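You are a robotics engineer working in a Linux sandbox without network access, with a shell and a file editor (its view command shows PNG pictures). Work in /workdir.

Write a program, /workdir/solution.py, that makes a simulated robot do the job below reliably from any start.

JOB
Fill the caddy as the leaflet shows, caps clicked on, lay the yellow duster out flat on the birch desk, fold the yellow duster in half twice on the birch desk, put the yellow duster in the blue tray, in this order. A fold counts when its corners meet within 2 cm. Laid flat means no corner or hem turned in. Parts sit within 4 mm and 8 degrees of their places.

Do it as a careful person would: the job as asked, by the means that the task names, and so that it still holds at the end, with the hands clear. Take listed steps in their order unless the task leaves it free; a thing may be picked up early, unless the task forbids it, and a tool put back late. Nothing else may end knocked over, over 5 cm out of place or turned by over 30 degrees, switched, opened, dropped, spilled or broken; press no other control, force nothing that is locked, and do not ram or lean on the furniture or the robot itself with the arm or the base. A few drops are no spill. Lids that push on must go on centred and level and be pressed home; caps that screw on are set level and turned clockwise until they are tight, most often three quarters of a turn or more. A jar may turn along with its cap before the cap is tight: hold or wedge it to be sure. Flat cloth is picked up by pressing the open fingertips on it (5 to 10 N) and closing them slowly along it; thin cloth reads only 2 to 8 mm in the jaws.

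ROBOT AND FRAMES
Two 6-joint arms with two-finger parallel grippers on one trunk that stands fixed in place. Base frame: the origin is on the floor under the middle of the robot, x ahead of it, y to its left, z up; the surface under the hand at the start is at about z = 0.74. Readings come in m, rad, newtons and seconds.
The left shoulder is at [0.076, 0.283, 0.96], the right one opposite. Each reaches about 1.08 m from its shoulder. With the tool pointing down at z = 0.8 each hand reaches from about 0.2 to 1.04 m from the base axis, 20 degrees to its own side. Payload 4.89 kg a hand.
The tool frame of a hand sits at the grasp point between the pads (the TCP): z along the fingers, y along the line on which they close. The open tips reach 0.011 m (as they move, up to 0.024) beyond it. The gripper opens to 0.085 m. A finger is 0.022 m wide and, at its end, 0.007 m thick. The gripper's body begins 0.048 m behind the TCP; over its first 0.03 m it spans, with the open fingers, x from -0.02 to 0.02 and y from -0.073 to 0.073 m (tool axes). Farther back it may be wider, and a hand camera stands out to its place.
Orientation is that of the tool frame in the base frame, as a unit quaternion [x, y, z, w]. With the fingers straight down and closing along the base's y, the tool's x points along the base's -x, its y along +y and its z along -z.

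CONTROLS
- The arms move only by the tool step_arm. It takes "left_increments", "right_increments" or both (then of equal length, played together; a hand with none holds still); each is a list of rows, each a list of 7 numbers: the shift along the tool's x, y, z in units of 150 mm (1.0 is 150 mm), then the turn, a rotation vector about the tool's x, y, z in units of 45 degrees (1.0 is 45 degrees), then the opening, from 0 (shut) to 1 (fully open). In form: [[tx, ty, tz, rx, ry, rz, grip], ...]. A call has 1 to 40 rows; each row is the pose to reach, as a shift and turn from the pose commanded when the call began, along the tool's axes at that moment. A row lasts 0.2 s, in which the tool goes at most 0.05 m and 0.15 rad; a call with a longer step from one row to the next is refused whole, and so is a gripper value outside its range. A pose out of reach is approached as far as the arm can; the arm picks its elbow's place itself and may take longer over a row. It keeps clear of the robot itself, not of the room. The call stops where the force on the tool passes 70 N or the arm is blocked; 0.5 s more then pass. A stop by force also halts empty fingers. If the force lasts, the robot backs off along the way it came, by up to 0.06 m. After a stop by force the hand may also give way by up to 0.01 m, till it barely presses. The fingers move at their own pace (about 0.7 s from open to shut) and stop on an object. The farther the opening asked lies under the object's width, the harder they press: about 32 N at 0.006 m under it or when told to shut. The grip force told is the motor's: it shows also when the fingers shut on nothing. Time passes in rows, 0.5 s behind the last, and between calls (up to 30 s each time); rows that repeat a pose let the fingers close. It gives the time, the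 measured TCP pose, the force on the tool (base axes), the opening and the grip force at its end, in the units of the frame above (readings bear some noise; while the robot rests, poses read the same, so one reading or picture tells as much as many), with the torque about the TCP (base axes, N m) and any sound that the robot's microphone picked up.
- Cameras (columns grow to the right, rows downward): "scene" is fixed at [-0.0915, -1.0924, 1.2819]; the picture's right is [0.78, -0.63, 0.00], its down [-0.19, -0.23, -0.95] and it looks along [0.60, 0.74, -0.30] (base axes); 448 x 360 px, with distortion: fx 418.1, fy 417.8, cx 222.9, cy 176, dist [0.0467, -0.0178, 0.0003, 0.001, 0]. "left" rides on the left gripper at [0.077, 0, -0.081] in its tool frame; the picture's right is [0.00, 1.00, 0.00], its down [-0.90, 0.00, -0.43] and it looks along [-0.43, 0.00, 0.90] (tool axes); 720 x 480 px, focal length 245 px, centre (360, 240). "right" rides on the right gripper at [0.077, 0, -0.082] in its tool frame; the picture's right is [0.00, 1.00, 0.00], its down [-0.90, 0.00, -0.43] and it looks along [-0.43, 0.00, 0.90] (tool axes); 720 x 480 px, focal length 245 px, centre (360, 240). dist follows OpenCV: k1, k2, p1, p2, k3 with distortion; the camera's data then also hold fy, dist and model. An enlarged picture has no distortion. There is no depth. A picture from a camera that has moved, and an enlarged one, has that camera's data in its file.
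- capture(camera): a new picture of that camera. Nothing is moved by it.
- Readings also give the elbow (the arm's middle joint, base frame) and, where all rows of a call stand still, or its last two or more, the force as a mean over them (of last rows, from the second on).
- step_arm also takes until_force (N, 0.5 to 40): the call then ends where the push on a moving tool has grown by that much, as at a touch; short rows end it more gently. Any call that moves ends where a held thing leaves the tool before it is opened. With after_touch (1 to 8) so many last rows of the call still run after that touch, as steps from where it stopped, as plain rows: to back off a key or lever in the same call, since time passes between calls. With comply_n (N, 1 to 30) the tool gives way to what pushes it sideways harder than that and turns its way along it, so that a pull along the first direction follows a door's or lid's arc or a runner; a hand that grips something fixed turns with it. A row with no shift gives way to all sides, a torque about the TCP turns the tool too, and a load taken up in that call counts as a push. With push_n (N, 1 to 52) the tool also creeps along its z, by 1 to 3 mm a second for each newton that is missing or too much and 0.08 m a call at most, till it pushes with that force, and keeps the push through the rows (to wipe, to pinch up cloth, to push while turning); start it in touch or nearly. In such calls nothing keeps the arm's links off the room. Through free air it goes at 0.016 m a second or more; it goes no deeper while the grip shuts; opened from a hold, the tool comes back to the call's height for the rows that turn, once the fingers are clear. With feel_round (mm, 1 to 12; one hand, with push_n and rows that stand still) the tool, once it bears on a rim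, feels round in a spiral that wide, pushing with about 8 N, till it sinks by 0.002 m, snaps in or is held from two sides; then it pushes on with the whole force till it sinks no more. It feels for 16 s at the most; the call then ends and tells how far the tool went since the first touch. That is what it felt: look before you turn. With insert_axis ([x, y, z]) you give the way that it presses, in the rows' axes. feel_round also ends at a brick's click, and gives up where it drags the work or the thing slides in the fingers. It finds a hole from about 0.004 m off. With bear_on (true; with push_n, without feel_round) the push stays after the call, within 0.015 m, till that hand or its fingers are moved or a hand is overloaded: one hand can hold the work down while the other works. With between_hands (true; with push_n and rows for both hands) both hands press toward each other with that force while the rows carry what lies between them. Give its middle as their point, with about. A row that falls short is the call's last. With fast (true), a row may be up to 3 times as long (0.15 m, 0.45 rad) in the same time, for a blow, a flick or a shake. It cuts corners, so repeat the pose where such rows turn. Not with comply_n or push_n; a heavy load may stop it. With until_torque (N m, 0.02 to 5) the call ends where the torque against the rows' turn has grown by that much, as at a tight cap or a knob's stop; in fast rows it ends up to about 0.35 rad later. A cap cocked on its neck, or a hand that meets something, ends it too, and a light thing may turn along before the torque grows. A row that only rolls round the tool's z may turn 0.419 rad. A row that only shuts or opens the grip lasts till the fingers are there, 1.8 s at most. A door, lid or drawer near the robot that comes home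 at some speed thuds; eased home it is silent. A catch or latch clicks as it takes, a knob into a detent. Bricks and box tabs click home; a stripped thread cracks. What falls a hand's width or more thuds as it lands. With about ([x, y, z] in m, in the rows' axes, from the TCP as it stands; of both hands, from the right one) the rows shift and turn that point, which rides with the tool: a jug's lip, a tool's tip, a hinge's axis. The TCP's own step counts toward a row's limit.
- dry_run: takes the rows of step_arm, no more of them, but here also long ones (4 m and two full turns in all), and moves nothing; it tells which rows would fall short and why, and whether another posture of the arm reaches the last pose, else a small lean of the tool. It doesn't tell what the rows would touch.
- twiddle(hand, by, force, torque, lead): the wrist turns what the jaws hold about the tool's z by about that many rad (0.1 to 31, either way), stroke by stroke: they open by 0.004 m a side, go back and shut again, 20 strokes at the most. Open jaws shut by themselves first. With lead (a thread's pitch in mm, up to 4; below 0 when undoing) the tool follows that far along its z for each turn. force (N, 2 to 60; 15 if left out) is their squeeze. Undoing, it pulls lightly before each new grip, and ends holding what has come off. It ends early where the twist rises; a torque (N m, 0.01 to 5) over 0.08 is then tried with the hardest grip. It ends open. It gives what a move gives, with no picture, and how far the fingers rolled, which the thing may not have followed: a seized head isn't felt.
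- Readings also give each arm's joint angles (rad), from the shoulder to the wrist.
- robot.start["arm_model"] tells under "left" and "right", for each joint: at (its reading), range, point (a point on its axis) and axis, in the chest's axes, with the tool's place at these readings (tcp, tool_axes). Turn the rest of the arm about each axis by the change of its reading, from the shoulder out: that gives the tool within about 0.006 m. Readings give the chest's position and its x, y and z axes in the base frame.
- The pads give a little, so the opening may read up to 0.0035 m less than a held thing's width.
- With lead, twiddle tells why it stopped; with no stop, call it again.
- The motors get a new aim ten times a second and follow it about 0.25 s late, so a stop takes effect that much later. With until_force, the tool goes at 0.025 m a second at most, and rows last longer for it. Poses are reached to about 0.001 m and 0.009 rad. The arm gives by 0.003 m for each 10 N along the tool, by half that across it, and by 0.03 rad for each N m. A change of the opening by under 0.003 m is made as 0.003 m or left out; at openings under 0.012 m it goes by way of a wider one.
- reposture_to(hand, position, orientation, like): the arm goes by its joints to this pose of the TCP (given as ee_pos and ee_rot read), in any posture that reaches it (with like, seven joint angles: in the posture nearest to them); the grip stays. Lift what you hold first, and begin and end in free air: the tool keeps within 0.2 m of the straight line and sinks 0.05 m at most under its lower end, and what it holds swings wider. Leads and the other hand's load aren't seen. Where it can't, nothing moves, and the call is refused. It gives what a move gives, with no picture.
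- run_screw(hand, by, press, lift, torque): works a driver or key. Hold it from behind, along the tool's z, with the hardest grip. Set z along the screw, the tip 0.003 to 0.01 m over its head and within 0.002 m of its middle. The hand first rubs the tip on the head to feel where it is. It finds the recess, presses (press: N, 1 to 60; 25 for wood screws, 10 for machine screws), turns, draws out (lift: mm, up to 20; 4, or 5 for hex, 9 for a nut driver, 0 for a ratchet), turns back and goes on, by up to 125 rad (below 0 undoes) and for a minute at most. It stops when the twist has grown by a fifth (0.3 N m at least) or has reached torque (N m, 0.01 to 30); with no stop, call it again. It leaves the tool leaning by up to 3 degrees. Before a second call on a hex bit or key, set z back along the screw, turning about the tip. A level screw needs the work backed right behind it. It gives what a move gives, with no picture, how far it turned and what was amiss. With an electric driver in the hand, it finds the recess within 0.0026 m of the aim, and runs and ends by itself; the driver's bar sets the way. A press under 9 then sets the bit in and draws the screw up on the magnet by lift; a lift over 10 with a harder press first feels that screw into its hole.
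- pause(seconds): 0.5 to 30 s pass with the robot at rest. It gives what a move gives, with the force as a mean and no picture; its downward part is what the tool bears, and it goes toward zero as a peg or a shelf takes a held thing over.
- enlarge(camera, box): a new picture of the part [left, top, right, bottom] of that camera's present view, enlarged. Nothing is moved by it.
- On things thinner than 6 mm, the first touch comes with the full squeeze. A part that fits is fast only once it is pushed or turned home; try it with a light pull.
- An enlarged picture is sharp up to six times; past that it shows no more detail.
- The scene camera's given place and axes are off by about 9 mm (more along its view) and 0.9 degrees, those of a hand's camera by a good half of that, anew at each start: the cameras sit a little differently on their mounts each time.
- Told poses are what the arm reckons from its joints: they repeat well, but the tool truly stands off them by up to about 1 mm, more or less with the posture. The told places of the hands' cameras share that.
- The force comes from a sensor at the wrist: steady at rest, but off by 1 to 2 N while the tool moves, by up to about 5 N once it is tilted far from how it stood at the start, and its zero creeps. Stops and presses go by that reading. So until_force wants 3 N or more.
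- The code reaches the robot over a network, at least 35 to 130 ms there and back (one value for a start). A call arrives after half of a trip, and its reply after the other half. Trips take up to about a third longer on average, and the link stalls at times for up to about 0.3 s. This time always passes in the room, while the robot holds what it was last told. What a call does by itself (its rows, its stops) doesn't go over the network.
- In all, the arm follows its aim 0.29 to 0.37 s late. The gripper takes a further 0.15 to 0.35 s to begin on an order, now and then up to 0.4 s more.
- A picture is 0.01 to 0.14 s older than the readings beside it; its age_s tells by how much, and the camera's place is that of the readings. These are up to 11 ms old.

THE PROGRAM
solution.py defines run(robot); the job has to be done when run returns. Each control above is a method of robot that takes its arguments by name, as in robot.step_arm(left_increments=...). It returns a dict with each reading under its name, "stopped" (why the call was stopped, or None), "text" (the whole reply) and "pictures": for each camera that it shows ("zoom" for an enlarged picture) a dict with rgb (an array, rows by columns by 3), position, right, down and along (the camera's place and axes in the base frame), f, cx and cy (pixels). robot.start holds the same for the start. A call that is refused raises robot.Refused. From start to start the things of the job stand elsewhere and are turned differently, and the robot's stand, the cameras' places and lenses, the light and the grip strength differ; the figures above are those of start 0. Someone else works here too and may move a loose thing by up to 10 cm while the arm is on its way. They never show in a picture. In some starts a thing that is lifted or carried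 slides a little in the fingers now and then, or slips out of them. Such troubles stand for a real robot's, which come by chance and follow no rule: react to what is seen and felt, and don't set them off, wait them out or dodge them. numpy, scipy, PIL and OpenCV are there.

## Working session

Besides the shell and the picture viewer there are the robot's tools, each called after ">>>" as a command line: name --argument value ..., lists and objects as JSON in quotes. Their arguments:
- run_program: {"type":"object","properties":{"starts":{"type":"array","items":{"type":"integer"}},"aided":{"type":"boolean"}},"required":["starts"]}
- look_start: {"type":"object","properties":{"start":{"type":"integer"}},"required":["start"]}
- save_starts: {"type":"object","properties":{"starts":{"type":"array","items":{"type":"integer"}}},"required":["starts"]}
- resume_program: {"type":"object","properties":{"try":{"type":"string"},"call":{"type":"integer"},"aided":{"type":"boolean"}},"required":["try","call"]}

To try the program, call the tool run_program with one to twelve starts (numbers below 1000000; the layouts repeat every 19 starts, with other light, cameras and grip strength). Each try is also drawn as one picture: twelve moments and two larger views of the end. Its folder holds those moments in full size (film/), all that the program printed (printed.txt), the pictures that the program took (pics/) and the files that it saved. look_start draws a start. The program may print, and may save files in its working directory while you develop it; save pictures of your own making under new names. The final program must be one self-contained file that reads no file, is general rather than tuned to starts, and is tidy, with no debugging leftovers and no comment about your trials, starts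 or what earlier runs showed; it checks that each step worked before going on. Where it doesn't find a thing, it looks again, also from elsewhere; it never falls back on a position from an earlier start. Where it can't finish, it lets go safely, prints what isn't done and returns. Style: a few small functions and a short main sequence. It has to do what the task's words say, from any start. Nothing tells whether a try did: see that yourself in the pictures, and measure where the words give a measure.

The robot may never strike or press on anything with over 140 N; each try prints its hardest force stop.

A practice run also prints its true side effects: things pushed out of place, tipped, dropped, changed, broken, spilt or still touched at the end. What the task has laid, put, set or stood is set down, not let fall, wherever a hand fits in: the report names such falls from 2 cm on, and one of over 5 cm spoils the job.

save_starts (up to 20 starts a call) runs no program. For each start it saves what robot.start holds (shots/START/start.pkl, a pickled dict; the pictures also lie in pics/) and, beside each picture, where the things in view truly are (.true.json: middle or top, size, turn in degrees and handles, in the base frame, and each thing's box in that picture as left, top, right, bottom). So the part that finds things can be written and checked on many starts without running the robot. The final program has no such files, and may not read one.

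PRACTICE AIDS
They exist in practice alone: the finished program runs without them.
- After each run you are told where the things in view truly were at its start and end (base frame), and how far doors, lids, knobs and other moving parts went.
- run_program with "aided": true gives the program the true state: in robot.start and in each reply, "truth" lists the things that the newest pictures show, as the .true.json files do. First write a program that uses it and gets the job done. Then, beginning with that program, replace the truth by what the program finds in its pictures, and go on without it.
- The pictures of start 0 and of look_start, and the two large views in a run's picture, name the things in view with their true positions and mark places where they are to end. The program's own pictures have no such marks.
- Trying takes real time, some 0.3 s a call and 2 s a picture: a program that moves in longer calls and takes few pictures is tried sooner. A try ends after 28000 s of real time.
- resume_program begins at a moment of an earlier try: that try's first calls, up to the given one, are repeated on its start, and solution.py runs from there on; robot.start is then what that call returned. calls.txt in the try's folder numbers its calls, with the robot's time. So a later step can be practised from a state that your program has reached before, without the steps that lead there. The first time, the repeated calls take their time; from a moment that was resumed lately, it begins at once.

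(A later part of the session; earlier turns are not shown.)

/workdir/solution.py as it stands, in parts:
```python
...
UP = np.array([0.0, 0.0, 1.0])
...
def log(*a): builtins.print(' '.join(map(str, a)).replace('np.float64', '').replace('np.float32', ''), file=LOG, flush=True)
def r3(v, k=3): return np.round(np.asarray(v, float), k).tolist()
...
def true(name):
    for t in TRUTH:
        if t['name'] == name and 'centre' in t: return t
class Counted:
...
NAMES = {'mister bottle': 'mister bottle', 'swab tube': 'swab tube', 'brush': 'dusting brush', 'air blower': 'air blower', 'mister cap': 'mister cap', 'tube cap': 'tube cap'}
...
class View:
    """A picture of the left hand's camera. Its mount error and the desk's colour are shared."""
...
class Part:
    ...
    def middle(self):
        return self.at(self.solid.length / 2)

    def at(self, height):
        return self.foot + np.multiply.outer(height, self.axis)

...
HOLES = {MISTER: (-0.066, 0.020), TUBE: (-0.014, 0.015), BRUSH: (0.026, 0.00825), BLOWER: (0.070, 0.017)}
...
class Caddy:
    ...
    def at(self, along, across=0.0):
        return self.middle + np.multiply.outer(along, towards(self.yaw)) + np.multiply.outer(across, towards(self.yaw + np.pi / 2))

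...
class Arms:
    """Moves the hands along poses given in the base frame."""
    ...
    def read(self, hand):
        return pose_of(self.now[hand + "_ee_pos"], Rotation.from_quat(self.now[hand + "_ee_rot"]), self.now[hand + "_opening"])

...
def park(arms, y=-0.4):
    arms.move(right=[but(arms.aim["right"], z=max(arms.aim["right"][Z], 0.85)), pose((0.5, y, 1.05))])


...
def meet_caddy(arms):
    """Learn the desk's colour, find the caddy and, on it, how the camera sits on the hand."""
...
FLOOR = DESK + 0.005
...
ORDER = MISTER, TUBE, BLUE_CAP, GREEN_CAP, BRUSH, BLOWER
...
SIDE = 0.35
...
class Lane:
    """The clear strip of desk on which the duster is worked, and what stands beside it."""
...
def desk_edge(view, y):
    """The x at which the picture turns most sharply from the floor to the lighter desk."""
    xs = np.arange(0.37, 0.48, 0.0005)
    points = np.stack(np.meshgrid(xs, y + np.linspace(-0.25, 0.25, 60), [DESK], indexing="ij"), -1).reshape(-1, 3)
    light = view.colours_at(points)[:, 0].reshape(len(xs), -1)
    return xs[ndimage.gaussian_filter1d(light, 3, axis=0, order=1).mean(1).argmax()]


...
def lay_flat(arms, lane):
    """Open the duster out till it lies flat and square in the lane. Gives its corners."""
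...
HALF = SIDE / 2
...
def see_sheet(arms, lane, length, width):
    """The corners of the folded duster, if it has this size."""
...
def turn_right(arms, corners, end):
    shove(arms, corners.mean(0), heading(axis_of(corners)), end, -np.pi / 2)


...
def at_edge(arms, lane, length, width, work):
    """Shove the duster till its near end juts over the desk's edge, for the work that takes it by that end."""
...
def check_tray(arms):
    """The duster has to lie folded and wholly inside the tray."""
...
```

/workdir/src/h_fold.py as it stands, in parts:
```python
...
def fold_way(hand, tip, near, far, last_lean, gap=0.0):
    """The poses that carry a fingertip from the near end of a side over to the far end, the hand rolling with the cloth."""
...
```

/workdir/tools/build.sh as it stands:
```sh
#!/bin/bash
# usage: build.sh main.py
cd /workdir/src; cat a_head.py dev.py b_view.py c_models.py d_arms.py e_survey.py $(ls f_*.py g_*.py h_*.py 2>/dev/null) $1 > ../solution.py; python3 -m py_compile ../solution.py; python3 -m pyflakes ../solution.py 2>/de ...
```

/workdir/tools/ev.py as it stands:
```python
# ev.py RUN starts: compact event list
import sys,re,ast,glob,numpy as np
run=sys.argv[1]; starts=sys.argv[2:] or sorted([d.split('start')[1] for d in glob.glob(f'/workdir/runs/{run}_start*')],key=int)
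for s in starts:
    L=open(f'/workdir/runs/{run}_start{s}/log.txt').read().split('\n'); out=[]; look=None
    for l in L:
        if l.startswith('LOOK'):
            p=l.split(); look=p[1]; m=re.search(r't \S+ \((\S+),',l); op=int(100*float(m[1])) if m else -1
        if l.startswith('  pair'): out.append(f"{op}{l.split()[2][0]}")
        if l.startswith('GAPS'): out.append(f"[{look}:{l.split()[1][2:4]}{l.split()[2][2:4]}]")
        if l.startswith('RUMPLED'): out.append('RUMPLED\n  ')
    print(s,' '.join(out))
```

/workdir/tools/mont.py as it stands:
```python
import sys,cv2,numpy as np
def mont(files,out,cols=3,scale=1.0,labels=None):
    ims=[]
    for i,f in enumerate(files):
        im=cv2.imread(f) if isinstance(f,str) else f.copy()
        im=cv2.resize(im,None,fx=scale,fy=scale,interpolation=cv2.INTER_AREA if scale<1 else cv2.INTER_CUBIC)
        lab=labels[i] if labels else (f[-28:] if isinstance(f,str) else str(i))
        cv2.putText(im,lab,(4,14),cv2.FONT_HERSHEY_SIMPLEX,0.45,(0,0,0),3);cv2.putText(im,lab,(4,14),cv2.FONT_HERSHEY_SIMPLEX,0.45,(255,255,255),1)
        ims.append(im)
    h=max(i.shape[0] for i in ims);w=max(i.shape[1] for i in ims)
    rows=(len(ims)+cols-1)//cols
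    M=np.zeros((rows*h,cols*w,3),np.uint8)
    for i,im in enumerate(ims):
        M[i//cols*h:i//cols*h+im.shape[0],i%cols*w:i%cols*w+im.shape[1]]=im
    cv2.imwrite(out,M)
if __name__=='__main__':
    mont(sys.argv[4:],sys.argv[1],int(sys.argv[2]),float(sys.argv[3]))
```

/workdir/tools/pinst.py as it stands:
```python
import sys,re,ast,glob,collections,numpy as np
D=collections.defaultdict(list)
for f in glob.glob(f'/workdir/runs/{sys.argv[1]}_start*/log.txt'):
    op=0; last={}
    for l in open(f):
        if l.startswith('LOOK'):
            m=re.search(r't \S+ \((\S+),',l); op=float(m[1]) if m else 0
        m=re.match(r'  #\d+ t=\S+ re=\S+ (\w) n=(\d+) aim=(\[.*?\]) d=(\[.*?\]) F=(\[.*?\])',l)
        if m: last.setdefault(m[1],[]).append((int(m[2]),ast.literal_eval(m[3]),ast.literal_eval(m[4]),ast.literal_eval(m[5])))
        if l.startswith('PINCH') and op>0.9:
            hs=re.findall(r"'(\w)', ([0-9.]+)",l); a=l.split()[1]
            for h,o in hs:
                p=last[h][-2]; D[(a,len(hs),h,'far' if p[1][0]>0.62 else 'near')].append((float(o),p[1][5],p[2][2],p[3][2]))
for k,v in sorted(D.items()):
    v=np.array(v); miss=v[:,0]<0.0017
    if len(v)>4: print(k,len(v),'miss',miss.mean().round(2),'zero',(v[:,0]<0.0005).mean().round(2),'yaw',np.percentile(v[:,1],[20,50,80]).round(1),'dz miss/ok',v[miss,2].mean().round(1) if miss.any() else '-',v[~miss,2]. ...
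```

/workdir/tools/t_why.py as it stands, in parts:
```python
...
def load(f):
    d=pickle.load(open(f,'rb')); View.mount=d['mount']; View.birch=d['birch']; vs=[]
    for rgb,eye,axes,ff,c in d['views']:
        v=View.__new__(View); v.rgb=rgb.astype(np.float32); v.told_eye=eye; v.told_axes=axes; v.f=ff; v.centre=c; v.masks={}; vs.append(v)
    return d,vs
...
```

```bash
cd /workdir; cat > src/x5.py <<'EOF'
def V(peak, *rest): return [[(0, 0, 0), (0.094, 0.115, 0.9), (0.158, peak + d, 1.5)] + [(x, h + d * (0.3 - x) / 0.142, r) for x, h, r in rest] for d in (0.006, 0)]
VARIANTS = {
    'A': (V(0.152, (0.205, 0.118, 1.85), (0.255, 0.082, 2.2), (0.302, 0.042, 2.55)), 1.05),
    'B': (V(0.152, (0.205, 0.12, 1.85), (0.25, 0.09, 2.15), (0.28, 0.068, 2.4)), 1.05),
    'C': ([[(0, 0, 0), (0.07, 0.08, 0.8), (0.15, 0.125, 1.6), (0.235, 0.095, 2.3), (0.28, 0.06, 2.55), (0.305, 0.025, 2.6)]] * 2, 1.05),
    'D': (V(0.153, (0.2, 0.116, 1.8), (0.25, 0.072, 2.15), (0.298, 0.025, 2.5)), 1.05)}
STARTS = {0.518: 'A', 0.496: 'B', 0.556: 'C', 0.5059: 'D', 0.5231: 'A', 0.6478: 'B', 0.6923: 'C', 0.5493: 'D', 0.6028: 'A', 0.6505: 'B', 0.5705: 'C', 0.565: 'D'}
VARIANT, WIDE_SHEET = [None, None], [True]
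PATIENCE = 290


def run(robot):
    name = STARTS[min(STARTS, key=lambda x: abs(x - robot.start['left_ee_pos'][0]))]
    VARIANT[:] = VARIANTS[name]; log('VARIANT', name)
    arms = Arms(Counted(robot)); park(arms)
    try:
        things = []
        caddy = meet_caddy(arms); log('MOUNT', View.mount.tolist(), View.birch.tolist(), caddy.middle.tolist(), caddy.yaw)
        for solid in ORDER:
            if t := true(NAMES[solid.name]): things.append(Part(solid, np.array(t['centre']) - UP * solid.length / 2, UP))
        things += [caddy] + [Part(s, np.r_[caddy.at(HOLES[s][0])[:2], FLOOR], UP) for s in HOLES]
        lane = Lane(things)
        lay_flat(arms, lane)
        at_edge(arms, lane, SIDE, SIDE, fold_over)
        turn_right(arms, see_sheet(arms, lane, HALF, SIDE, 0.04), lane.middle)
        at_edge(arms, lane, SIDE, HALF, fold_over)
        turn_right(arms, see_sheet(arms, lane, HALF, HALF, 0.04), (lane.edge + 0.13, lane.middle[Y]))
        at_edge(arms, lane, HALF, HALF, stow)
        check_tray(arms)
    except Trouble as trouble:
        log('TROUBLE', trouble)
    except Exception:
        import traceback; log(traceback.format_exc())
EOF
bash tools/build.sh x5.py; cat > /tmp/t.py <<'EOF'
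import os; os.chdir('/tmp')
exec(open('/workdir/solution.py').read())
for n in 'ABCD':
    VARIANT[:] = VARIANTS[n]
    w = fold_way('left', np.array([0.386,0.2,0.739]), np.array([0.372,0.226,0.74]), np.array([0.722,0.226,0.74]), 0.8)
    print(n, len(w), r3(w[0]), r3(w[-1]))
import pickle,glob
for f in sorted(glob.glob('/workdir/runs/036_start8/o5[2-4].pkl')):
    o,d,rgb,eye,axes,ff,c = pickle.load(open(f,'rb'))
    v = View.__new__(View); v.rgb=rgb.astype(np.float32); v.told_eye=eye; v.told_axes=axes; v.f=ff; v.centre=c; v.masks={}
    View.birch=np.median(v.rgb.reshape(-1,3),axis=0)
    print(f, desk_edge(v,0.07))
EOF
python3 /tmp/t.py
```

```text
A 10 [0.43, 0.221, 0.808, -1.038, -0.16, 0.603, 0.0] [0.689, 0.217, 0.798, -0.799, 0.041, 2.499, 0.0]
B 10 [0.43, 0.221, 0.808, -1.038, -0.16, 0.603, 0.0] [0.667, 0.217, 0.824, -0.8, 0.027, 2.367, 0.0]
C 10 [0.418, 0.221, 0.791, -1.036, -0.17, 0.563, 0.0] [0.692, 0.217, 0.781, -0.799, 0.043, 2.547, 0.0]
D 10 [0.43, 0.221, 0.808, -1.038, -0.16, 0.603, 0.0] [0.685, 0.217, 0.781, -0.799, 0.038, 2.452, 0.0]
/workdir/runs/036_start8/o52.pkl 0.4
/workdir/runs/036_start8/o53.pkl 0.3995
/workdir/runs/036_start8/o54.pkl 0.3995
```

>>> run_program --starts '[0,1,2,3,4,6,7,8,11,12,14,18]' --aided true

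```text
start 0: the program ran to its end; ended at 397 s after 185 calls; force stops 0; side effects: duster is still touched; picture: runs/037_start0/film.png
truly, at the start (base frame, m): cleaning caddy middle [0.747, 0.487, 0.757], turned -83.0 degrees; mister bottle middle [0.485, 0.463, 0.799], turned -169.0 degrees; swab tube middle [0.562, 0.533, 0.786], turned -172.0 degrees; dusting brush middle [0.597, 0.462, 0.802], turned -90.0 degrees; air blower middle [0.691, 0.528, 0.784], turned 111.0 degrees; mister cap middle [0.477, 0.529, 0.76], turned -55.0 degrees; tube cap middle [0.458, 0.399, 0.755], turned -103.0 degrees; yellow duster middle [0.721, 0.159, 0.758], its own corners [[0.677, 0.141, 0.741], [0.635, 0.211, 0.764], [0.811, 0.152, 0.744], [0.834, 0.077, 0.742]], 21% lying open; blue tray top [0.586, -0.22, 0.744], turned -91.0 degrees; blue tray middle [0.586, -0.22, 0.754], turned -91.0 degrees; bottle board middle [0.549, 0.462, 0.754], turned -90.0 degrees
truly, at the end (base frame, m): cleaning caddy middle [0.747, 0.487, 0.757], turned -83.0 degrees; mister bottle middle [0.485, 0.463, 0.799], turned -169.0 degrees; swab tube middle [0.562, 0.533, 0.786], turned -172.0 degrees; dusting brush middle [0.597, 0.462, 0.802], turned -90.0 degrees; air blower middle [0.691, 0.528, 0.784], turned 111.0 degrees; mister cap middle [0.477, 0.529, 0.76], turned -55.0 degrees; tube cap middle [0.458, 0.399, 0.755], turned -103.0 degrees; yellow duster middle [0.542, 0.136, 0.742], its own corners [[0.372, 0.057, 0.727], [0.72, 0.077, 0.744], [0.725, 0.064, 0.741], [0.377, 0.035, 0.724]], 49% lying open; birch desk top [0.799, 0.137, 0.74], turned 90.0 degrees; blue tray top [0.586, -0.22, 0.744], turned -91.0 degrees; blue tray middle [0.586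, -0.22, 0.754], turned -91.0 degrees; bottle board middle [0.549, 0.462, 0.754], turned -90.0 degrees

start 1: the program ran to its end; ended at 302 s after 121 calls; force stops 0; side effects: none; picture: runs/037_start1/film.png
truly, at the start (base frame, m): cleaning caddy middle [0.796, 0.475, 0.757], turned -72.0 degrees; mister bottle middle [0.634, 0.56, 0.799], turned 68.0 degrees; swab tube middle [0.689, 0.523, 0.786], turned -56.0 degrees; dusting brush middle [0.657, 0.469, 0.802], turned -92.0 degrees; air blower middle [0.537, 0.572, 0.805], turned -168.0 degrees; mister cap middle [0.675, 0.427, 0.76], turned -66.0 degrees; tube cap middle [0.573, 0.367, 0.756], turned -76.0 degrees; yellow duster middle [0.79, 0.14, 0.76], its own corners [[0.753, 0.118, 0.741], [0.69, 0.188, 0.755], [0.887, 0.141, 0.741], [0.888, 0.072, 0.741]], 24% lying open; blue tray top [0.68, -0.245, 0.744], turned -88.0 degrees; blue tray middle [0.68, -0.245, 0.754], turned -88.0 degrees; bottle board middle [0.609, 0.471, 0.754], turned -92.0 degrees
truly, at the end (base frame, m): cleaning caddy middle [0.796, 0.475, 0.757], turned -72.0 degrees; mister bottle middle [0.634, 0.56, 0.799], turned 68.0 degrees; swab tube middle [0.689, 0.523, 0.786], turned -56.0 degrees; dusting brush middle [0.657, 0.469, 0.802], turned -92.0 degrees; air blower middle [0.537, 0.572, 0.805], turned -168.0 degrees; mister cap middle [0.675, 0.427, 0.76], turned -66.0 degrees; tube cap middle [0.573, 0.367, 0.756], turned -76.0 degrees; yellow duster middle [0.737, 0.112, 0.743], its own corners [[0.846, 0.283, 0.741], [0.774, -0.056, 0.746], [0.569, -0.048, 0.757], [0.604, 0.292, 0.745]], 77% lying open; birch desk top [0.849, 0.137, 0.74], turned 90.0 degrees; blue tray top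 [0.68, -0.245, 0.744], turned -88.0 degrees; blue tray middle [0.68, -0.245, 0.754], turned -88.0 degrees

start 2: the program ran to its end; ended at 293 s after 120 calls; force stops 0; side effects: none; picture: runs/037_start2/film.png
truly, at the start (base frame, m): cleaning caddy middle [0.714, 0.375, 0.757], turned -91.0 degrees; mister bottle middle [0.553, 0.541, 0.759], turned 3.0 degrees; swab tube middle [0.559, 0.375, 0.786], turned -78.0 degrees; dusting brush middle [0.597, 0.362, 0.802], turned -90.0 degrees; air blower middle [0.505, 0.296, 0.805], turned -90.0 degrees; mister cap middle [0.488, 0.411, 0.76], turned -157.0 degrees; tube cap middle [0.468, 0.359, 0.757], turned -62.0 degrees; yellow duster middle [0.645, 0.056, 0.758], its own corners [[0.603, -0.001, 0.741], [0.56, 0.108, 0.757], [0.754, 0.064, 0.741], [0.728, -0.02, 0.741]], 21% lying open; birch desk top [0.799, 0.037, 0.74], turned 90.0 degrees; blue tray top [0.658, -0.371, 0.744], turned -119.0 degrees; bottle board middle [0.549, 0.362, 0.754], turned -90.0 degrees; blue tray middle [0.658, -0.371, 0.754], turned -119.0 degrees
truly, at the end (base frame, m): cleaning caddy middle [0.714, 0.375, 0.757], turned -91.0 degrees; mister bottle middle [0.553, 0.541, 0.759], turned 3.0 degrees; swab tube middle [0.559, 0.375, 0.786], turned -78.0 degrees; dusting brush middle [0.597, 0.362, 0.802], turned -90.0 degrees; air blower middle [0.505, 0.296, 0.805], turned -90.0 degrees; mister cap middle [0.488, 0.411, 0.76], turned -157.0 degrees; tube cap middle [0.468, 0.359, 0.757], turned -62.0 degrees; yellow duster middle [0.523, 0.059, 0.748], its own corners [[0.45, -0.075, 0.753], [0.711, 0.078, 0.741], [0.415, 0.18, 0.751], [0.468, -0.008, 0.741]], 48% lying open; birch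 desk top [0.799, 0.037, 0.74], turned 90.0 degrees; blue tray top [0.658, -0.371, 0.744], turned -119.0 degrees; blue tray middle [0.658, -0.371, 0.754], turned -119.0 degrees

start 3: the program ran to its end; ended at 306 s after 129 calls; force stops 0; side effects: kit blower on the floor; picture: runs/037_start3/film.png
truly, at the start (base frame, m): cleaning caddy middle [0.741, 0.479, 0.757], turned -107.0 degrees; mister bottle middle [0.449, 0.586, 0.759], turned 180.0 degrees; swab tube middle [0.597, 0.491, 0.786], turned 134.0 degrees; dusting brush middle [0.592, 0.41, 0.802], turned -91.0 degrees; air blower middle [0.462, 0.315, 0.805], turned 16.0 degrees; mister cap middle [0.52, 0.437, 0.76], turned 81.0 degrees; tube cap middle [0.467, 0.408, 0.757], turned -17.0 degrees; yellow duster middle [0.657, 0.102, 0.759], its own corners [[0.612, 0.067, 0.741], [0.572, 0.148, 0.774], [0.739, 0.082, 0.741], [0.706, 0.006, 0.747]], 22% lying open; birch desk top [0.799, 0.087, 0.74], turned 90.0 degrees; blue tray top [0.652, -0.296, 0.744], turned -69.0 degrees; blue tray middle [0.652, -0.296, 0.754], turned -69.0 degrees; bottle board middle [0.544, 0.411, 0.754], turned -91.0 degrees
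truly, at the end (base frame, m): cleaning caddy middle [0.741, 0.479, 0.757], turned -107.0 degrees; mister bottle middle [0.449, 0.586, 0.759], turned 180.0 degrees; swab tube middle [0.597, 0.491, 0.786], turned 134.0 degrees; dusting brush middle [0.592, 0.41, 0.802], turned -91.0 degrees; air blower middle [-0.216, 0.367, 0.024], turned 93.0 degrees; mister cap middle [0.52, 0.437, 0.76], turned 81.0 degrees; tube cap middle [0.467, 0.408, 0.757], turned -17.0 degrees; yellow duster middle [0.569, 0.092, 0.743], its own corners [[0.762, 0.25, 0.741], [0.719, -0.091, 0.742], [0.378, -0.062, 0.744], [0.425, 0.275, 0.742]], 93% lying open; birch desk top [0.799, 0.087, 0.74], turned 90.0 degrees; blue tray top [0.652, -0.296, 0.744], turned -69.0 degrees; blue tray middle [0.652, -0.296, 0.754], turned -69.0 degrees

start 4: the program ran to its end; ended at 312 s after 129 calls; force stops 0; side effects: none; picture: runs/037_start4/film.png
truly, at the start (base frame, m): cleaning caddy middle [0.754, 0.46, 0.757], turned -87.0 degrees; mister bottle middle [0.583, 0.513, 0.799], turned -31.0 degrees; swab tube middle [0.525, 0.44, 0.786], turned 86.0 degrees; dusting brush middle [0.596, 0.413, 0.802], turned -93.0 degrees; air blower middle [0.502, 0.327, 0.805], turned 85.0 degrees; mister cap middle [0.451, 0.425, 0.757], turned 98.0 degrees; tube cap middle [0.511, 0.524, 0.755], turned 24.0 degrees; yellow duster middle [0.727, 0.098, 0.76], its own corners [[0.671, 0.087, 0.741], [0.625, 0.163, 0.754], [0.813, 0.073, 0.742], [0.78, 0.009, 0.744]], 23% lying open; blue tray top [0.598, -0.281, 0.744], turned -97.0 degrees; bottle board middle [0.548, 0.416, 0.754], turned -93.0 degrees; blue tray middle [0.598, -0.281, 0.754], turned -97.0 degrees
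truly, at the end (base frame, m): cleaning caddy middle [0.754, 0.46, 0.757], turned -87.0 degrees; mister bottle middle [0.583, 0.513, 0.799], turned -31.0 degrees; swab tube middle [0.525, 0.44, 0.786], turned 86.0 degrees; dusting brush middle [0.596, 0.413, 0.802], turned -93.0 degrees; air blower middle [0.502, 0.327, 0.805], turned 85.0 degrees; mister cap middle [0.451, 0.425, 0.757], turned 98.0 degrees; tube cap middle [0.511, 0.524, 0.755], turned 24.0 degrees; yellow duster middle [0.584, 0.064, 0.743], its own corners [[0.458, 0.126, 0.741], [0.754, 0.187, 0.743], [0.769, -0.092, 0.741], [0.428, -0.106, 0.741]], 81% lying open; birch desk top [0.799, 0.087, 0.74], turned 90.0 degrees; blue tray top [0.598, -0.281, 0.744], turned -97.0 degrees; blue tray middle [0.598, -0.281, 0.754], turned -97.0 degrees

start 6: the program ran to its end; ended at 300 s after 122 calls; force stops 0; side effects: none; picture: runs/037_start6/film.png
truly, at the start (base frame, m): cleaning caddy middle [0.758, 0.46, 0.757], turned 112.0 degrees; mister bottle middle [0.703, 0.37, 0.759], turned 88.0 degrees; swab tube middle [0.553, 0.512, 0.754], turned -173.0 degrees; dusting brush middle [0.597, 0.362, 0.802], turned -90.0 degrees; air blower middle [0.474, 0.311, 0.805], turned -14.0 degrees; mister cap middle [0.53, 0.446, 0.76], turned -17.0 degrees; tube cap middle [0.481, 0.375, 0.757], turned -70.0 degrees; yellow duster middle [0.724, 0.045, 0.76], its own corners [[0.675, 0.017, 0.741], [0.638, 0.107, 0.756], [0.791, 0.02, 0.741], [0.815, -0.056, 0.741]], 22% lying open; birch desk top [0.799, 0.037, 0.74], turned 90.0 degrees; blue tray top [0.559, -0.325, 0.744], turned -89.0 degrees; blue tray middle [0.559, -0.325, 0.754], turned -89.0 degrees; bottle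 board middle [0.549, 0.362, 0.754], turned -90.0 degrees
truly, at the end (base frame, m): cleaning caddy middle [0.758, 0.46, 0.757], turned 112.0 degrees; mister bottle middle [0.703, 0.37, 0.759], turned 88.0 degrees; swab tube middle [0.553, 0.512, 0.754], turned -173.0 degrees; dusting brush middle [0.597, 0.362, 0.802], turned -90.0 degrees; air blower middle [0.474, 0.311, 0.805], turned -14.0 degrees; mister cap middle [0.53, 0.446, 0.76], turned -17.0 degrees; tube cap middle [0.481, 0.375, 0.757], turned -70.0 degrees; yellow duster middle [0.573, 0.051, 0.745], its own corners [[0.727, -0.047, 0.741], [0.538, -0.04, 0.756], [0.407, 0.226, 0.741], [0.74, 0.212, 0.744]], 77% lying open; birch desk top [0.799, 0.037, 0.74], turned 90.0 degrees; blue tray top [0.559, -0.325, 0.744], turned -89.0 degrees; blue tray middle [0.559, -0.325, 0.754], turned -89.0 degrees

start 7: the program ran to its end; ended at 315 s after 132 calls; force stops 1, the hardest at 70 N; side effects: none; picture: runs/037_start7/film.png
truly, at the start (base frame, m): cleaning caddy middle [0.778, 0.483, 0.757], turned 82.0 degrees; mister bottle middle [0.633, 0.352, 0.799], turned -88.0 degrees; swab tube middle [0.588, 0.4, 0.786], turned -148.0 degrees; dusting brush middle [0.631, 0.418, 0.802], turned -88.0 degrees; air blower middle [0.508, 0.354, 0.805], turned 151.0 degrees; mister cap middle [0.603, 0.48, 0.76], turned -17.0 degrees; tube cap middle [0.528, 0.459, 0.757], turned -33.0 degrees; yellow duster middle [0.747, 0.082, 0.762], its own corners [[0.686, 0.077, 0.754], [0.657, 0.131, 0.747], [0.818, 0.032, 0.758], [0.862, -0.002, 0.742]], 20% lying open; birch desk top [0.849, 0.087, 0.74], turned 90.0 degrees; blue tray top [0.677, -0.312, 0.744], turned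 -98.0 degrees; bottle board middle [0.583, 0.416, 0.754], turned -88.0 degrees; blue tray middle [0.677, -0.312, 0.754], turned -98.0 degrees; caddy leaflet middle [1.058, 0.318, 0.873], turned -106.0 degrees
truly, at the end (base frame, m): cleaning caddy middle [0.778, 0.483, 0.757], turned 82.0 degrees; mister bottle middle [0.633, 0.352, 0.799], turned -88.0 degrees; swab tube middle [0.588, 0.4, 0.786], turned -148.0 degrees; dusting brush middle [0.631, 0.418, 0.802], turned -88.0 degrees; air blower middle [0.508, 0.354, 0.805], turned 151.0 degrees; mister cap middle [0.603, 0.48, 0.76], turned -17.0 degrees; tube cap middle [0.528, 0.459, 0.757], turned -33.0 degrees; yellow duster middle [0.598, 0.075, 0.741], its own corners [[0.782, 0.246, 0.743], [0.432, 0.255, 0.736], [0.434, -0.092, 0.708], [0.763, -0.107, 0.744]], 95% lying open; birch desk top [0.849, 0.087, 0.74], turned 90.0 degrees; blue tray top [0.677, -0.312, 0.744], turned -98.0 degrees; blue tray middle [0.677, -0.312, 0.754], turned -98.0 degrees

start 8: the program ran to its end; ended at 301 s after 126 calls; force stops 0; side effects: none; picture: runs/037_start8/film.png
truly, at the start (base frame, m): cleaning caddy middle [0.741, 0.424, 0.757], turned -99.0 degrees; mister bottle middle [0.592, 0.502, 0.799], turned -19.0 degrees; swab tube middle [0.555, 0.403, 0.786], turned -135.0 degrees; dusting brush middle [0.597, 0.412, 0.802], turned -90.0 degrees; air blower middle [0.505, 0.346, 0.805], turned -90.0 degrees; mister cap middle [0.481, 0.536, 0.753], turned -14.0 degrees; tube cap middle [0.646, 0.419, 0.754], turned 15.0 degrees; yellow duster middle [0.71, 0.111, 0.757], its own corners [[0.661, 0.079, 0.741], [0.608, 0.144, 0.755], [0.796, 0.129, 0.741], [0.833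, 0.045, 0.741]], 27% lying open; birch desk top [0.799, 0.087, 0.74], turned 90.0 degrees; blue tray top [0.625, -0.309, 0.744], turned -80.0 degrees; blue tray middle [0.625, -0.309, 0.754], turned -80.0 degrees; bottle board middle [0.549, 0.412, 0.754], turned -90.0 degrees
truly, at the end (base frame, m): cleaning caddy middle [0.741, 0.424, 0.757], turned -99.0 degrees; mister bottle middle [0.592, 0.502, 0.799], turned -19.0 degrees; swab tube middle [0.555, 0.403, 0.786], turned -135.0 degrees; dusting brush middle [0.597, 0.412, 0.802], turned -90.0 degrees; air blower middle [0.505, 0.346, 0.805], turned -90.0 degrees; mister cap middle [0.481, 0.536, 0.753], turned -14.0 degrees; tube cap middle [0.646, 0.419, 0.754], turned 15.0 degrees; yellow duster middle [0.716, 0.095, 0.751], its own corners [[0.67, 0.011, 0.741], [0.713, -0.1, 0.741], [0.627, 0.174, 0.751], [0.726, 0.311, 0.744]], 37% lying open; birch desk top [0.799, 0.087, 0.74], turned 90.0 degrees; blue tray top [0.625, -0.309, 0.744], turned -80.0 degrees; blue tray middle [0.625, -0.309, 0.754], turned -80.0 degrees

start 11: the program ran to its end; ended at 422 s after 183 calls; force stops 0; side effects: none; picture: runs/037_start11/film.png
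truly, at the start (base frame, m): cleaning caddy middle [0.734, 0.475, 0.757], turned -109.0 degrees; mister bottle middle [0.577, 0.399, 0.799], turned -86.0 degrees; swab tube middle [0.598, 0.542, 0.786], turned 33.0 degrees; dusting brush middle [0.573, 0.465, 0.802], turned -86.0 degrees; air blower middle [0.474, 0.386, 0.805], turned -53.0 degrees; mister cap middle [0.473, 0.524, 0.76], turned -86.0 degrees; tube cap middle [0.477, 0.458, 0.757], turned -86.0 degrees; yellow duster middle [0.726, 0.153, 0.759], its own corners [[0.697, 0.111, 0.741], [0.615, 0.175, 0.755], [0.832, 0.152, 0.743], [0.86, 0.092, 0.741]], 21% lying open; birch desk top [0.799, 0.137, 0.74], turned 90.0 degrees; blue tray top [0.598, -0.232, 0.744], turned -95.0 degrees; blue tray middle [0.598, -0.232, 0.754], turned -95.0 degrees; bottle board middle [0.525, 0.461, 0.754], turned -86.0 degrees
truly, at the end (base frame, m): cleaning caddy middle [0.734, 0.475, 0.757], turned -109.0 degrees; mister bottle middle [0.577, 0.399, 0.799], turned -86.0 degrees; swab tube middle [0.598, 0.542, 0.786], turned 33.0 degrees; dusting brush middle [0.573, 0.465, 0.802], turned -86.0 degrees; air blower middle [0.474, 0.386, 0.805], turned -53.0 degrees; mister cap middle [0.473, 0.524, 0.76], turned -86.0 degrees; tube cap middle [0.477, 0.458, 0.757], turned -86.0 degrees; yellow duster middle [0.597, -0.234, 0.751], its own corners [[0.675, -0.324, 0.75], [0.681, -0.328, 0.747], [0.668, -0.324, 0.751], [0.676, -0.313, 0.75]], 26% lying open; birch desk top [0.799, 0.137, 0.74], turned 90.0 degrees; blue tray top [0.598, -0.232, 0.744], turned -95.0 degrees

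start 12: the program ran to its end; ended at 293 s after 121 calls; force stops 0; side effects: none; picture: runs/037_start12/film.png
truly, at the start (base frame, m): cleaning caddy middle [0.735, 0.439, 0.757], turned -67.0 degrees; mister bottle middle [0.58, 0.345, 0.799], turned -85.0 degrees; swab tube middle [0.599, 0.498, 0.786], turned 39.0 degrees; dusting brush middle [0.574, 0.411, 0.802], turned -85.0 degrees; air blower middle [0.538, 0.476, 0.805], turned 102.0 degrees; mister cap middle [0.493, 0.323, 0.76], turned -165.0 degrees; tube cap middle [0.495, 0.387, 0.757], turned 82.0 degrees; yellow duster middle [0.669, 0.114, 0.76], its own corners [[0.643, 0.067, 0.741], [0.56, 0.132, 0.748], [0.766, 0.116, 0.743], [0.782, 0.058, 0.756]], 21% lying open; birch desk top [0.799, 0.087, 0.74], turned 90.0 degrees; blue tray top [0.604, -0.276, 0.744], turned -80.0 degrees; blue tray middle [0.604, -0.276, 0.754], turned -80.0 degrees; bottle board middle [0.526, 0.406, 0.754], turned -85.0 degrees; caddy leaflet middle [1.04, 0.338, 0.873], turned -86.0 degrees
truly, at the end (base frame, m): cleaning caddy middle [0.735, 0.439, 0.757], turned -67.0 degrees; mister bottle middle [0.58, 0.345, 0.799], turned -85.0 degrees; swab tube middle [0.599, 0.498, 0.786], turned 39.0 degrees; dusting brush middle [0.574, 0.411, 0.802], turned -85.0 degrees; air blower middle [0.538, 0.476, 0.805], turned 102.0 degrees; mister cap middle [0.493, 0.323, 0.76], turned -165.0 degrees; tube cap middle [0.495, 0.387, 0.757], turned 82.0 degrees; yellow duster middle [0.712, 0.087, 0.751], its own corners [[0.617, 0.046, 0.757], [0.72, 0.251, 0.767], [0.632, 0.144, 0.741], [0.728, -0.09, 0.741]], 30% lying open; birch desk top [0.799, 0.087, 0.74], turned 90.0 degrees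; blue tray top [0.604, -0.278, 0.744], turned -81.0 degrees; blue tray middle [0.604, -0.278, 0.754], turned -81.0 degrees

start 14: the program ran to its end; ended at 306 s after 140 calls; force stops 0; side effects: none; picture: runs/037_start14/film.png
truly, at the start (base frame, m): cleaning caddy middle [0.735, 0.507, 0.757], turned -50.0 degrees; mister bottle middle [0.599, 0.501, 0.799], turned 136.0 degrees; swab tube middle [0.519, 0.506, 0.786], turned -45.0 degrees; dusting brush middle [0.591, 0.413, 0.802], turned -90.0 degrees; air blower middle [0.612, 0.363, 0.805], turned 179.0 degrees; mister cap middle [0.543, 0.415, 0.76], turned 114.0 degrees; tube cap middle [0.495, 0.413, 0.757], turned -90.0 degrees; yellow duster middle [0.688, 0.111, 0.758], its own corners [[0.646, 0.094, 0.742], [0.595, 0.15, 0.779], [0.798, 0.139, 0.741], [0.807, 0.043, 0.741]], 24% lying open; birch desk top [0.799, 0.087, 0.74], turned 90.0 degrees; blue tray top [0.622, -0.282, 0.744], turned -78.0 degrees; bottle board middle [0.543, 0.413, 0.754], turned -90.0 degrees; blue tray middle [0.622, -0.282, 0.754], turned -78.0 degrees
truly, at the end (base frame, m): cleaning caddy middle [0.735, 0.507, 0.757], turned -50.0 degrees; mister bottle middle [0.599, 0.501, 0.799], turned 136.0 degrees; swab tube middle [0.519, 0.506, 0.786], turned -45.0 degrees; dusting brush middle [0.591, 0.413, 0.802], turned -90.0 degrees; air blower middle [0.612, 0.363, 0.805], turned 179.0 degrees; mister cap middle [0.543, 0.415, 0.76], turned 114.0 degrees; tube cap middle [0.495, 0.413, 0.757], turned -90.0 degrees; yellow duster middle [0.631, -0.316, 0.748], its own corners [[0.728, -0.367, 0.752], [0.725, -0.392, 0.749], [0.73, -0.394, 0.745], [0.723, -0.372, 0.748]],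 27% lying open; birch desk top [0.799, 0.087, 0.74], turned 90.0 degrees; blue tray top [0.628, -0.312, 0.744], turned -80.0 degrees

start 18: the program ran to its end; ended at 308 s after 124 calls; force stops 0; side effects: none; picture: runs/037_start18/film.png
truly, at the start (base frame, m): cleaning caddy middle [0.736, 0.378, 0.757], turned -98.0 degrees; mister bottle middle [0.614, 0.319, 0.799], turned -9.0 degrees; swab tube middle [0.651, 0.471, 0.753], turned 97.0 degrees; dusting brush middle [0.581, 0.364, 0.802], turned -82.0 degrees; air blower middle [0.466, 0.255, 0.805], turned -129.0 degrees; mister cap middle [0.539, 0.434, 0.76], turned -11.0 degrees; tube cap middle [0.486, 0.351, 0.757], turned -82.0 degrees; yellow duster middle [0.714, 0.064, 0.759], its own corners [[0.673, 0.043, 0.741], [0.617, 0.11, 0.747], [0.783, 0.079, 0.75], [0.816, -0.033, 0.741]], 21% lying open; birch desk top [0.799, 0.037, 0.74], turned 90.0 degrees; blue tray top [0.646, -0.368, 0.744], turned -88.0 degrees; blue tray middle [0.646, -0.368, 0.754], turned -88.0 degrees; bottle board middle [0.534, 0.358, 0.754], turned -82.0 degrees
truly, at the end (base frame, m): cleaning caddy middle [0.736, 0.378, 0.757], turned -98.0 degrees; mister bottle middle [0.614, 0.319, 0.799], turned -9.0 degrees; swab tube middle [0.651, 0.471, 0.753], turned 97.0 degrees; dusting brush middle [0.581, 0.364, 0.802], turned -82.0 degrees; air blower middle [0.466, 0.255, 0.805], turned -129.0 degrees; mister cap middle [0.539, 0.434, 0.76], turned -11.0 degrees; tube cap middle [0.486, 0.351, 0.757], turned -82.0 degrees; yellow duster middle [0.748, 0.018, 0.753], its own corners [[0.727, -0.097, 0.749], [0.718, -0.18, 0.741], [0.698, 0.085, 0.741], [0.702, 0.179, 0.742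]], 26% lying open; birch desk top [0.799, 0.037, 0.74], turned 90.0 degrees; blue tray top [0.646, -0.368, 0.744], turned -88.0 degrees; blue tray middle [0.646, -0.368, 0.754], turned -88.0 degrees
```

```bash
cd /workdir; python3 tools/ev.py 037 0 1 2 3 4 6 7 8 11 12 14 18 | cut -c1-300; for s in 0 7 11 14; do echo "== $s"; grep -E "^(VARIANT|LEAN|STATE (gripped|laid)|GAPS|RUMPLED|TROUBLE|EDGE|.*Rumpled|.*Error)" runs/037_start$s/log.txt | head -32 | cut -c1-200; done; python3 tools/pinst.py 037
```

```text
0 21t 28t 21a 33p 53s 45p 82s 91h [9:3535] [10:3535] [15:1735] [16:3517] [17:3517] [18:3517] [19:3517] [20:3517] [21:3517] [22:3517]
1 24t 30s 28t 32h 44p 42s 36a 69a 75p
2 21t 33a 47p 46s 28t 16t 23t 28a 42p
3 22t 23s 27s 50s 54p 62s 64p 68s 75h
4 23t 33s 43s 52s 45a 56p 63p 77p 80p
6 22t 40s 27a 36p 55p 67p 85p 88p 83p
7 20t 15t 31s 71a 80h 82a 78h 78p 79h 97h
8 27t 36s 39a 37a 67a 68h 72h 73t 35a
11 21t 23t 18t 24s 30a 67h 96h [8:3535] [9:3535] [14:1735] [15:3517] [16:3517] [21:1717] [22:1717] [23:1717] [23:ay,]
12 21t 30s 34a 48s 48s 44t 34t 27a 33s
14 24t 36p 39p 85h [5:3535] [6:3535] [11:1735] [12:3517] [13:3517] [18:1717] [19:1717] [20:1717] [20:ay5,]
18 21t 41a 51a 33a 28s 24t 26s 31a 26s
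== 0
VARIANT A
GAPS 0.35 0.35 [347, 349, 349, 351, 492, 494] 1.0 0.75 [[0.416, -0.049, 0.741], [0.417, 0.298, 0.744], [0.766, 0.298, 0.741], [0.767, -0.051, 0.742]]
EDGE [0.048, 0.047] -0.003 0.001
GAPS 0.35 0.35 [345, 339, 347, 327, 476, 484] 0.95 0.749 [[0.393, -0.048, 0.712], [0.383, 0.297, 0.715], [0.722, 0.296, 0.741], [0.719, -0.051, 0.742]]
EDGE [-0.001, 0.003] 0.0 -0.008
LEAN left 0.65
LEAN right 1.05
STATE gripped [[394, -40, 0], [383, 292, 8], [722, 296, 1], [719, -51, 2]] 480 [(0.0016, 31.4), (0.01, 31.7)]
STATE laid [[681, -42, 46], [692, 282, 54], [722, 296, 1], [720, -51, 2]] 347 [(0.0016, 31.5), (0.0019, 11.8)]
GAPS 0.175 0.35 [345, 14, 349, 24, 349, 346] 0.51 0.76 [[0.702, -0.051, 0.757], [0.709, 0.294, 0.744], [0.723, 0.297, 0.741], [0.721, -0.052, 0.742]]
GAPS 0.35 0.175 [303, 13, 300, 24, 306, 298] 0.47 0.774 [[0.491, 0.018, 0.755], [0.786, 0.09, 0.744], [0.791, 0.078, 0.741], [0.501, 0.0, 0.742]]
EDGE [0.078, 0.052] -0.038 0.243
GAPS 0.35 0.175 [342, 14, 344, 24, 345, 341] 0.51 0.756 [[0.405, 0.044, 0.756], [0.743, 0.096, 0.744], [0.748, 0.083, 0.741], [0.409, 0.024, 0.742]]
EDGE [0.031, 0.006] -0.011 0.162
GAPS 0.35 0.175 [352, 14, 351, 21, 356, 348] 0.5 0.756 [[0.373, 0.052, 0.738], [0.724, 0.081, 0.744], [0.729, 0.068, 0.741], [0.379, 0.033, 0.731]]
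EDGE [0.008, -0.008] -0.005 0.099
GAPS 0.35 0.175 [347, 14, 347, 20, 351, 344] 0.49 0.756 [[0.374, 0.055, 0.726], [0.72, 0.077, 0.744], [0.725, 0.064, 0.741], [0.379, 0.035, 0.722]]
EDGE [0.003, -0.01] -0.004 0.083
GAPS 0.35 0.175 [347, 14, 348, 20, 351, 345] 0.49 0.756 [[0.374, 0.055, 0.726], [0.72, 0.077, 0.744], [0.725, 0.064, 0.741], [0.378, 0.035, 0.723]]
EDGE [0.003, -0.01] -0.004 0.082
GAPS 0.35 0.175 [347, 14, 347, 20, 351, 344] 0.49 0.756 [[0.374, 0.055, 0.725], [0.72, 0.077, 0.744], [0.725, 0.064, 0.741], [0.379, 0.035, 0.722]]
EDGE [0.003, -0.01] -0.004 0.084
GAPS 0.35 0.175 [347, 14, 347, 20, 351, 344] 0.49 0.756 [[0.374, 0.055, 0.725], [0.72, 0.077, 0.744], [0.725, 0.064, 0.741], [0.379, 0.035, 0.722]]
EDGE [0.003, -0.01] -0.005 0.084
    raise Rumpled
<run_path>.Rumpled
== 7
VARIANT C
TROUBLE the duster couldn't be laid flat
== 11
VARIANT A
GAPS 0.35 0.35 [349, 357, 352, 355, 502, 497] 0.99 0.749 [[0.449, 0.32, 0.741], [0.798, 0.32, 0.742], [0.802, -0.037, 0.741], [0.45, -0.035, 0.742]]
EDGE [0.079, 0.077] 0.022 -0.01
GAPS 0.35 0.35 [338, 355, 353, 354, 492, 497] 0.97 0.748 [[0.385, 0.299, 0.718], [0.723, 0.301, 0.742], [0.728, -0.054, 0.741], [0.375, -0.055, 0.731]]
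EDGE [0.005, 0.001] 0.001 -0.001
LEAN left 0.45
LEAN right 1.05
STATE gripped [[378, 295, 16], [723, 301, 2], [728, -54, 1], [374, -49, 12]] 494 [(0.0019, 39.8), (0.0015, 40.0)]
STATE laid [[691, 283, 68], [723, 301, 2], [728, -54, 1], [703, -49, 56]] 355 [(0.0019, 40.0), (0.0015, 39.9)]
GAPS 0.175 0.35 [7, 356, 13, 350, 350, 356] 0.49 0.767 [[0.722, 0.295, 0.747], [0.723, 0.301, 0.742], [0.728, -0.055, 0.741], [0.715, -0.055, 0.744]]
GAPS 0.35 0.175 [7, 351, 13, 346, 345, 352] 0.48 0.767 [[0.787, 0.07, 0.747], [0.793, 0.07, 0.742], [0.444, 0.026, 0.741], [0.442, 0.039, 0.744]]
EDGE [0.073, 0.053] -0.005 0.092
GAPS 0.35 0.175 [9, 351, 15, 348, 344, 356] 0.49 0.768 [[0.723, 0.048, 0.747], [0.731, 0.047, 0.742], [0.38, 0.029, 0.724], [0.375, 0.043, 0.728]]
EDGE [0.008, 0.0] -0.001 0.022
LEAN left 0.95
LEAN right 1.05
STATE gripped [[723, 48, 7], [731, 47, 2], [374, 35, 15], [371, 44, 11]] 360 [(0.0096, 40.0), (0.0025, 40.1)]
STATE laid [[724, 48, 7], [731, 47, 2], [711, 51, 60], [712, 59, 55]] 61 [(0.0028, 14.0), (0.0025, 39.2)]
GAPS 0.175 0.175 [8, 11, 13, 6, 6, 9] 0.25 0.778 [[0.724, 0.048, 0.746], [0.731, 0.047, 0.742], [0.722, 0.042, 0.747], [0.727, 0.054, 0.746]]
GAPS 0.175 0.175 [8, 11, 13, 7, 5, 9] 0.25 0.776 [[0.453, 0.047, 0.746], [0.452, 0.04, 0.742], [0.448, 0.05, 0.747], [0.46, 0.044, 0.746]]
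EDGE [0.074, 0.077] 0.015 0.008
GAPS 0.175 0.175 [8, 12, 13, 7, 6, 10] 0.25 0.776 [[0.379, 0.032, 0.741], [0.378, 0.025, 0.736], [0.373, 0.035, 0.742], [0.385, 0.029, 0.743]]
EDGE [-0.002, -0.001] -0.004 -0.003
STATE gripped [[381, 31, 18], [380, 27, 20], [373, 35, 20], [387, 29, 20]] 15 [(0.0853, 0.1), (0.0047, 40.0)]
GAPS tray [7, 14, 13, 11, 7, 16] 0.26 0.775 [[0.675, -0.324, 0.75], [0.681, -0.328, 0.747], [0.668, -0.324, 0.751], [0.676, -0.313, 0.75]]
== 14
VARIANT C
GAPS 0.35 0.35 [354, 353, 355, 349, 506, 491] 0.98 0.749 [[0.413, -0.111, 0.743], [0.767, -0.095, 0.746], [0.76, 0.258, 0.741], [0.405, 0.238, 0.742]]
EDGE [0.047, 0.036] -0.008 0.042
GAPS 0.35 0.35 [338, 353, 347, 349, 493, 487] 0.96 0.747 [[0.383, -0.104, 0.713], [0.72, -0.104, 0.746], [0.727, 0.249, 0.741], [0.38, 0.245, 0.721]]
EDGE [-0.001, 0.002] -0.001 -0.003
LEAN left 0.85
LEAN right 1.05
STATE gripped [[388, -96, 10], [720, -104, 6], [727, 250, 1], [372, 238, 9]] 488 [(0.002, 29.6), (0.0017, 24.3)]
STATE laid [[684, -100, 39], [718, -104, 6], [732, 248, 1], [704, 233, 41]] 353 [(0.0017, 29.0), (0.0017, 24.0)]
GAPS 0.175 0.35 [22, 352, 23, 350, 355, 348] 0.53 0.757 [[0.696, -0.106, 0.743], [0.718, -0.104, 0.747], [0.732, 0.248, 0.741], [0.709, 0.244, 0.745]]
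GAPS 0.35 0.175 [21, 348, 24, 347, 353, 345] 0.52 0.756 [[0.435, -0.013, 0.744], [0.44, -0.034, 0.747], [0.788, -0.011, 0.741], [0.782, 0.012, 0.745]]
EDGE [0.064, 0.056] -0.002 0.075
GAPS 0.35 0.175 [21, 347, 23, 340, 346, 343] 0.52 0.756 [[0.383, -0.011, 0.72], [0.381, -0.032, 0.722], [0.728, -0.029, 0.741], [0.723, -0.006, 0.745]]
EDGE [0.003, 0.004] -0.001 0.02
LEAN left 1.05
LEAN right 1.05
STATE gripped [[369, -10, 6], [373, -26, 14], [719, -29, 1], [713, -7, 5]] 351 [(0.0025, 27.5), (0.0028, 24.6)]
STATE laid [[705, -4, 32], [704, -19, 39], [718, -29, 1], [714, -5, 5]] 42 [(0.0025, 28.4), (0.0025, 25.2)]
GAPS 0.175 0.175 [23, 4, 24, 9, 27, 20] 0.27 0.761 [[0.721, -0.002, 0.747], [0.716, -0.025, 0.743], [0.718, -0.029, 0.741], [0.713, -0.005, 0.744]]
GAPS 0.175 0.175 [22, 5, 23, 8, 26, 19] 0.27 0.761 [[0.463, -0.02, 0.747], [0.441, -0.015, 0.743], [0.437, -0.018, 0.741], [0.46, -0.013, 0.744]]
EDGE [0.077, 0.076] 0.009 0.016
GAPS 0.175 0.175 [22, 22, 29, 8, 31, 18] 0.27 0.762 [[0.385, -0.03, 0.742], [0.367, -0.024, 0.73], [0.379, -0.026, 0.711], [0.383, -0.022, 0.74]]
EDGE [-0.002, 0.002] -0.0 0.003
STATE gripped [[388, -31, 20], [365, -28, 18], [379, -13, 9], [386, -23, 15]] 23 [(0.0851, 0.0), (0.0056, 28.6)]
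GAPS tray [25, 6, 23, 8, 27, 20] 0.27 0.761 [[0.728, -0.367, 0.752], [0.725, -0.392, 0.749], [0.73, -0.394, 0.745], [0.723, -0.372, 0.748]]
```

```bash
cd /workdir; cat tools/looks2.py; python3 tools/looks2.py 037 10 18:0:10 12:0:10 2:0:10 8:0:10 3:0:10; python3 -c "
import cv2; print(cv2.imread('/workdir/view/m.png').shape)"
```

```text
import sys,cv2,numpy as np,re
sys.path.insert(0,'/workdir/tools')
from mont import mont
run=sys.argv[1]; n=int(sys.argv[2]); ims=[];labs=[]
for s in sys.argv[3:]:
    acts={}; k=-1; s,*rg=s.split(':')
    for l in open(f'/workdir/runs/{run}_start{s}/log.txt'):
        if l.startswith('LOOK'): k=int(l.split()[1]); acts[k]=''
        elif l.startswith('HANG') and k>=0: acts[k]+=' H' if 'True' in l else ' F' if 'fold' in l else ''
        elif l.startswith('  pair'): acts[k]+=' '+l.split()[2]+' '+l.split()[1]
        elif l.startswith('PINCH') and k>=0 and l.split()[1]!='0': acts[k]+='r'
    ks=[k for k in acts if not rg or int(rg[0])<=k<=int(rg[1])]
    for k in ks:
        im=cv2.imread(f'/workdir/runs/{run}_start{s}/look{k}.jpg')
        if im is not None: ims.append(im[20:470,130:590]); labs.append(f'{s}/{k}'+acts[k])
mont(ims,'/workdir/view/m.png',n,min(0.6,3.6/n),labs)
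(810, 1660, 3)
```

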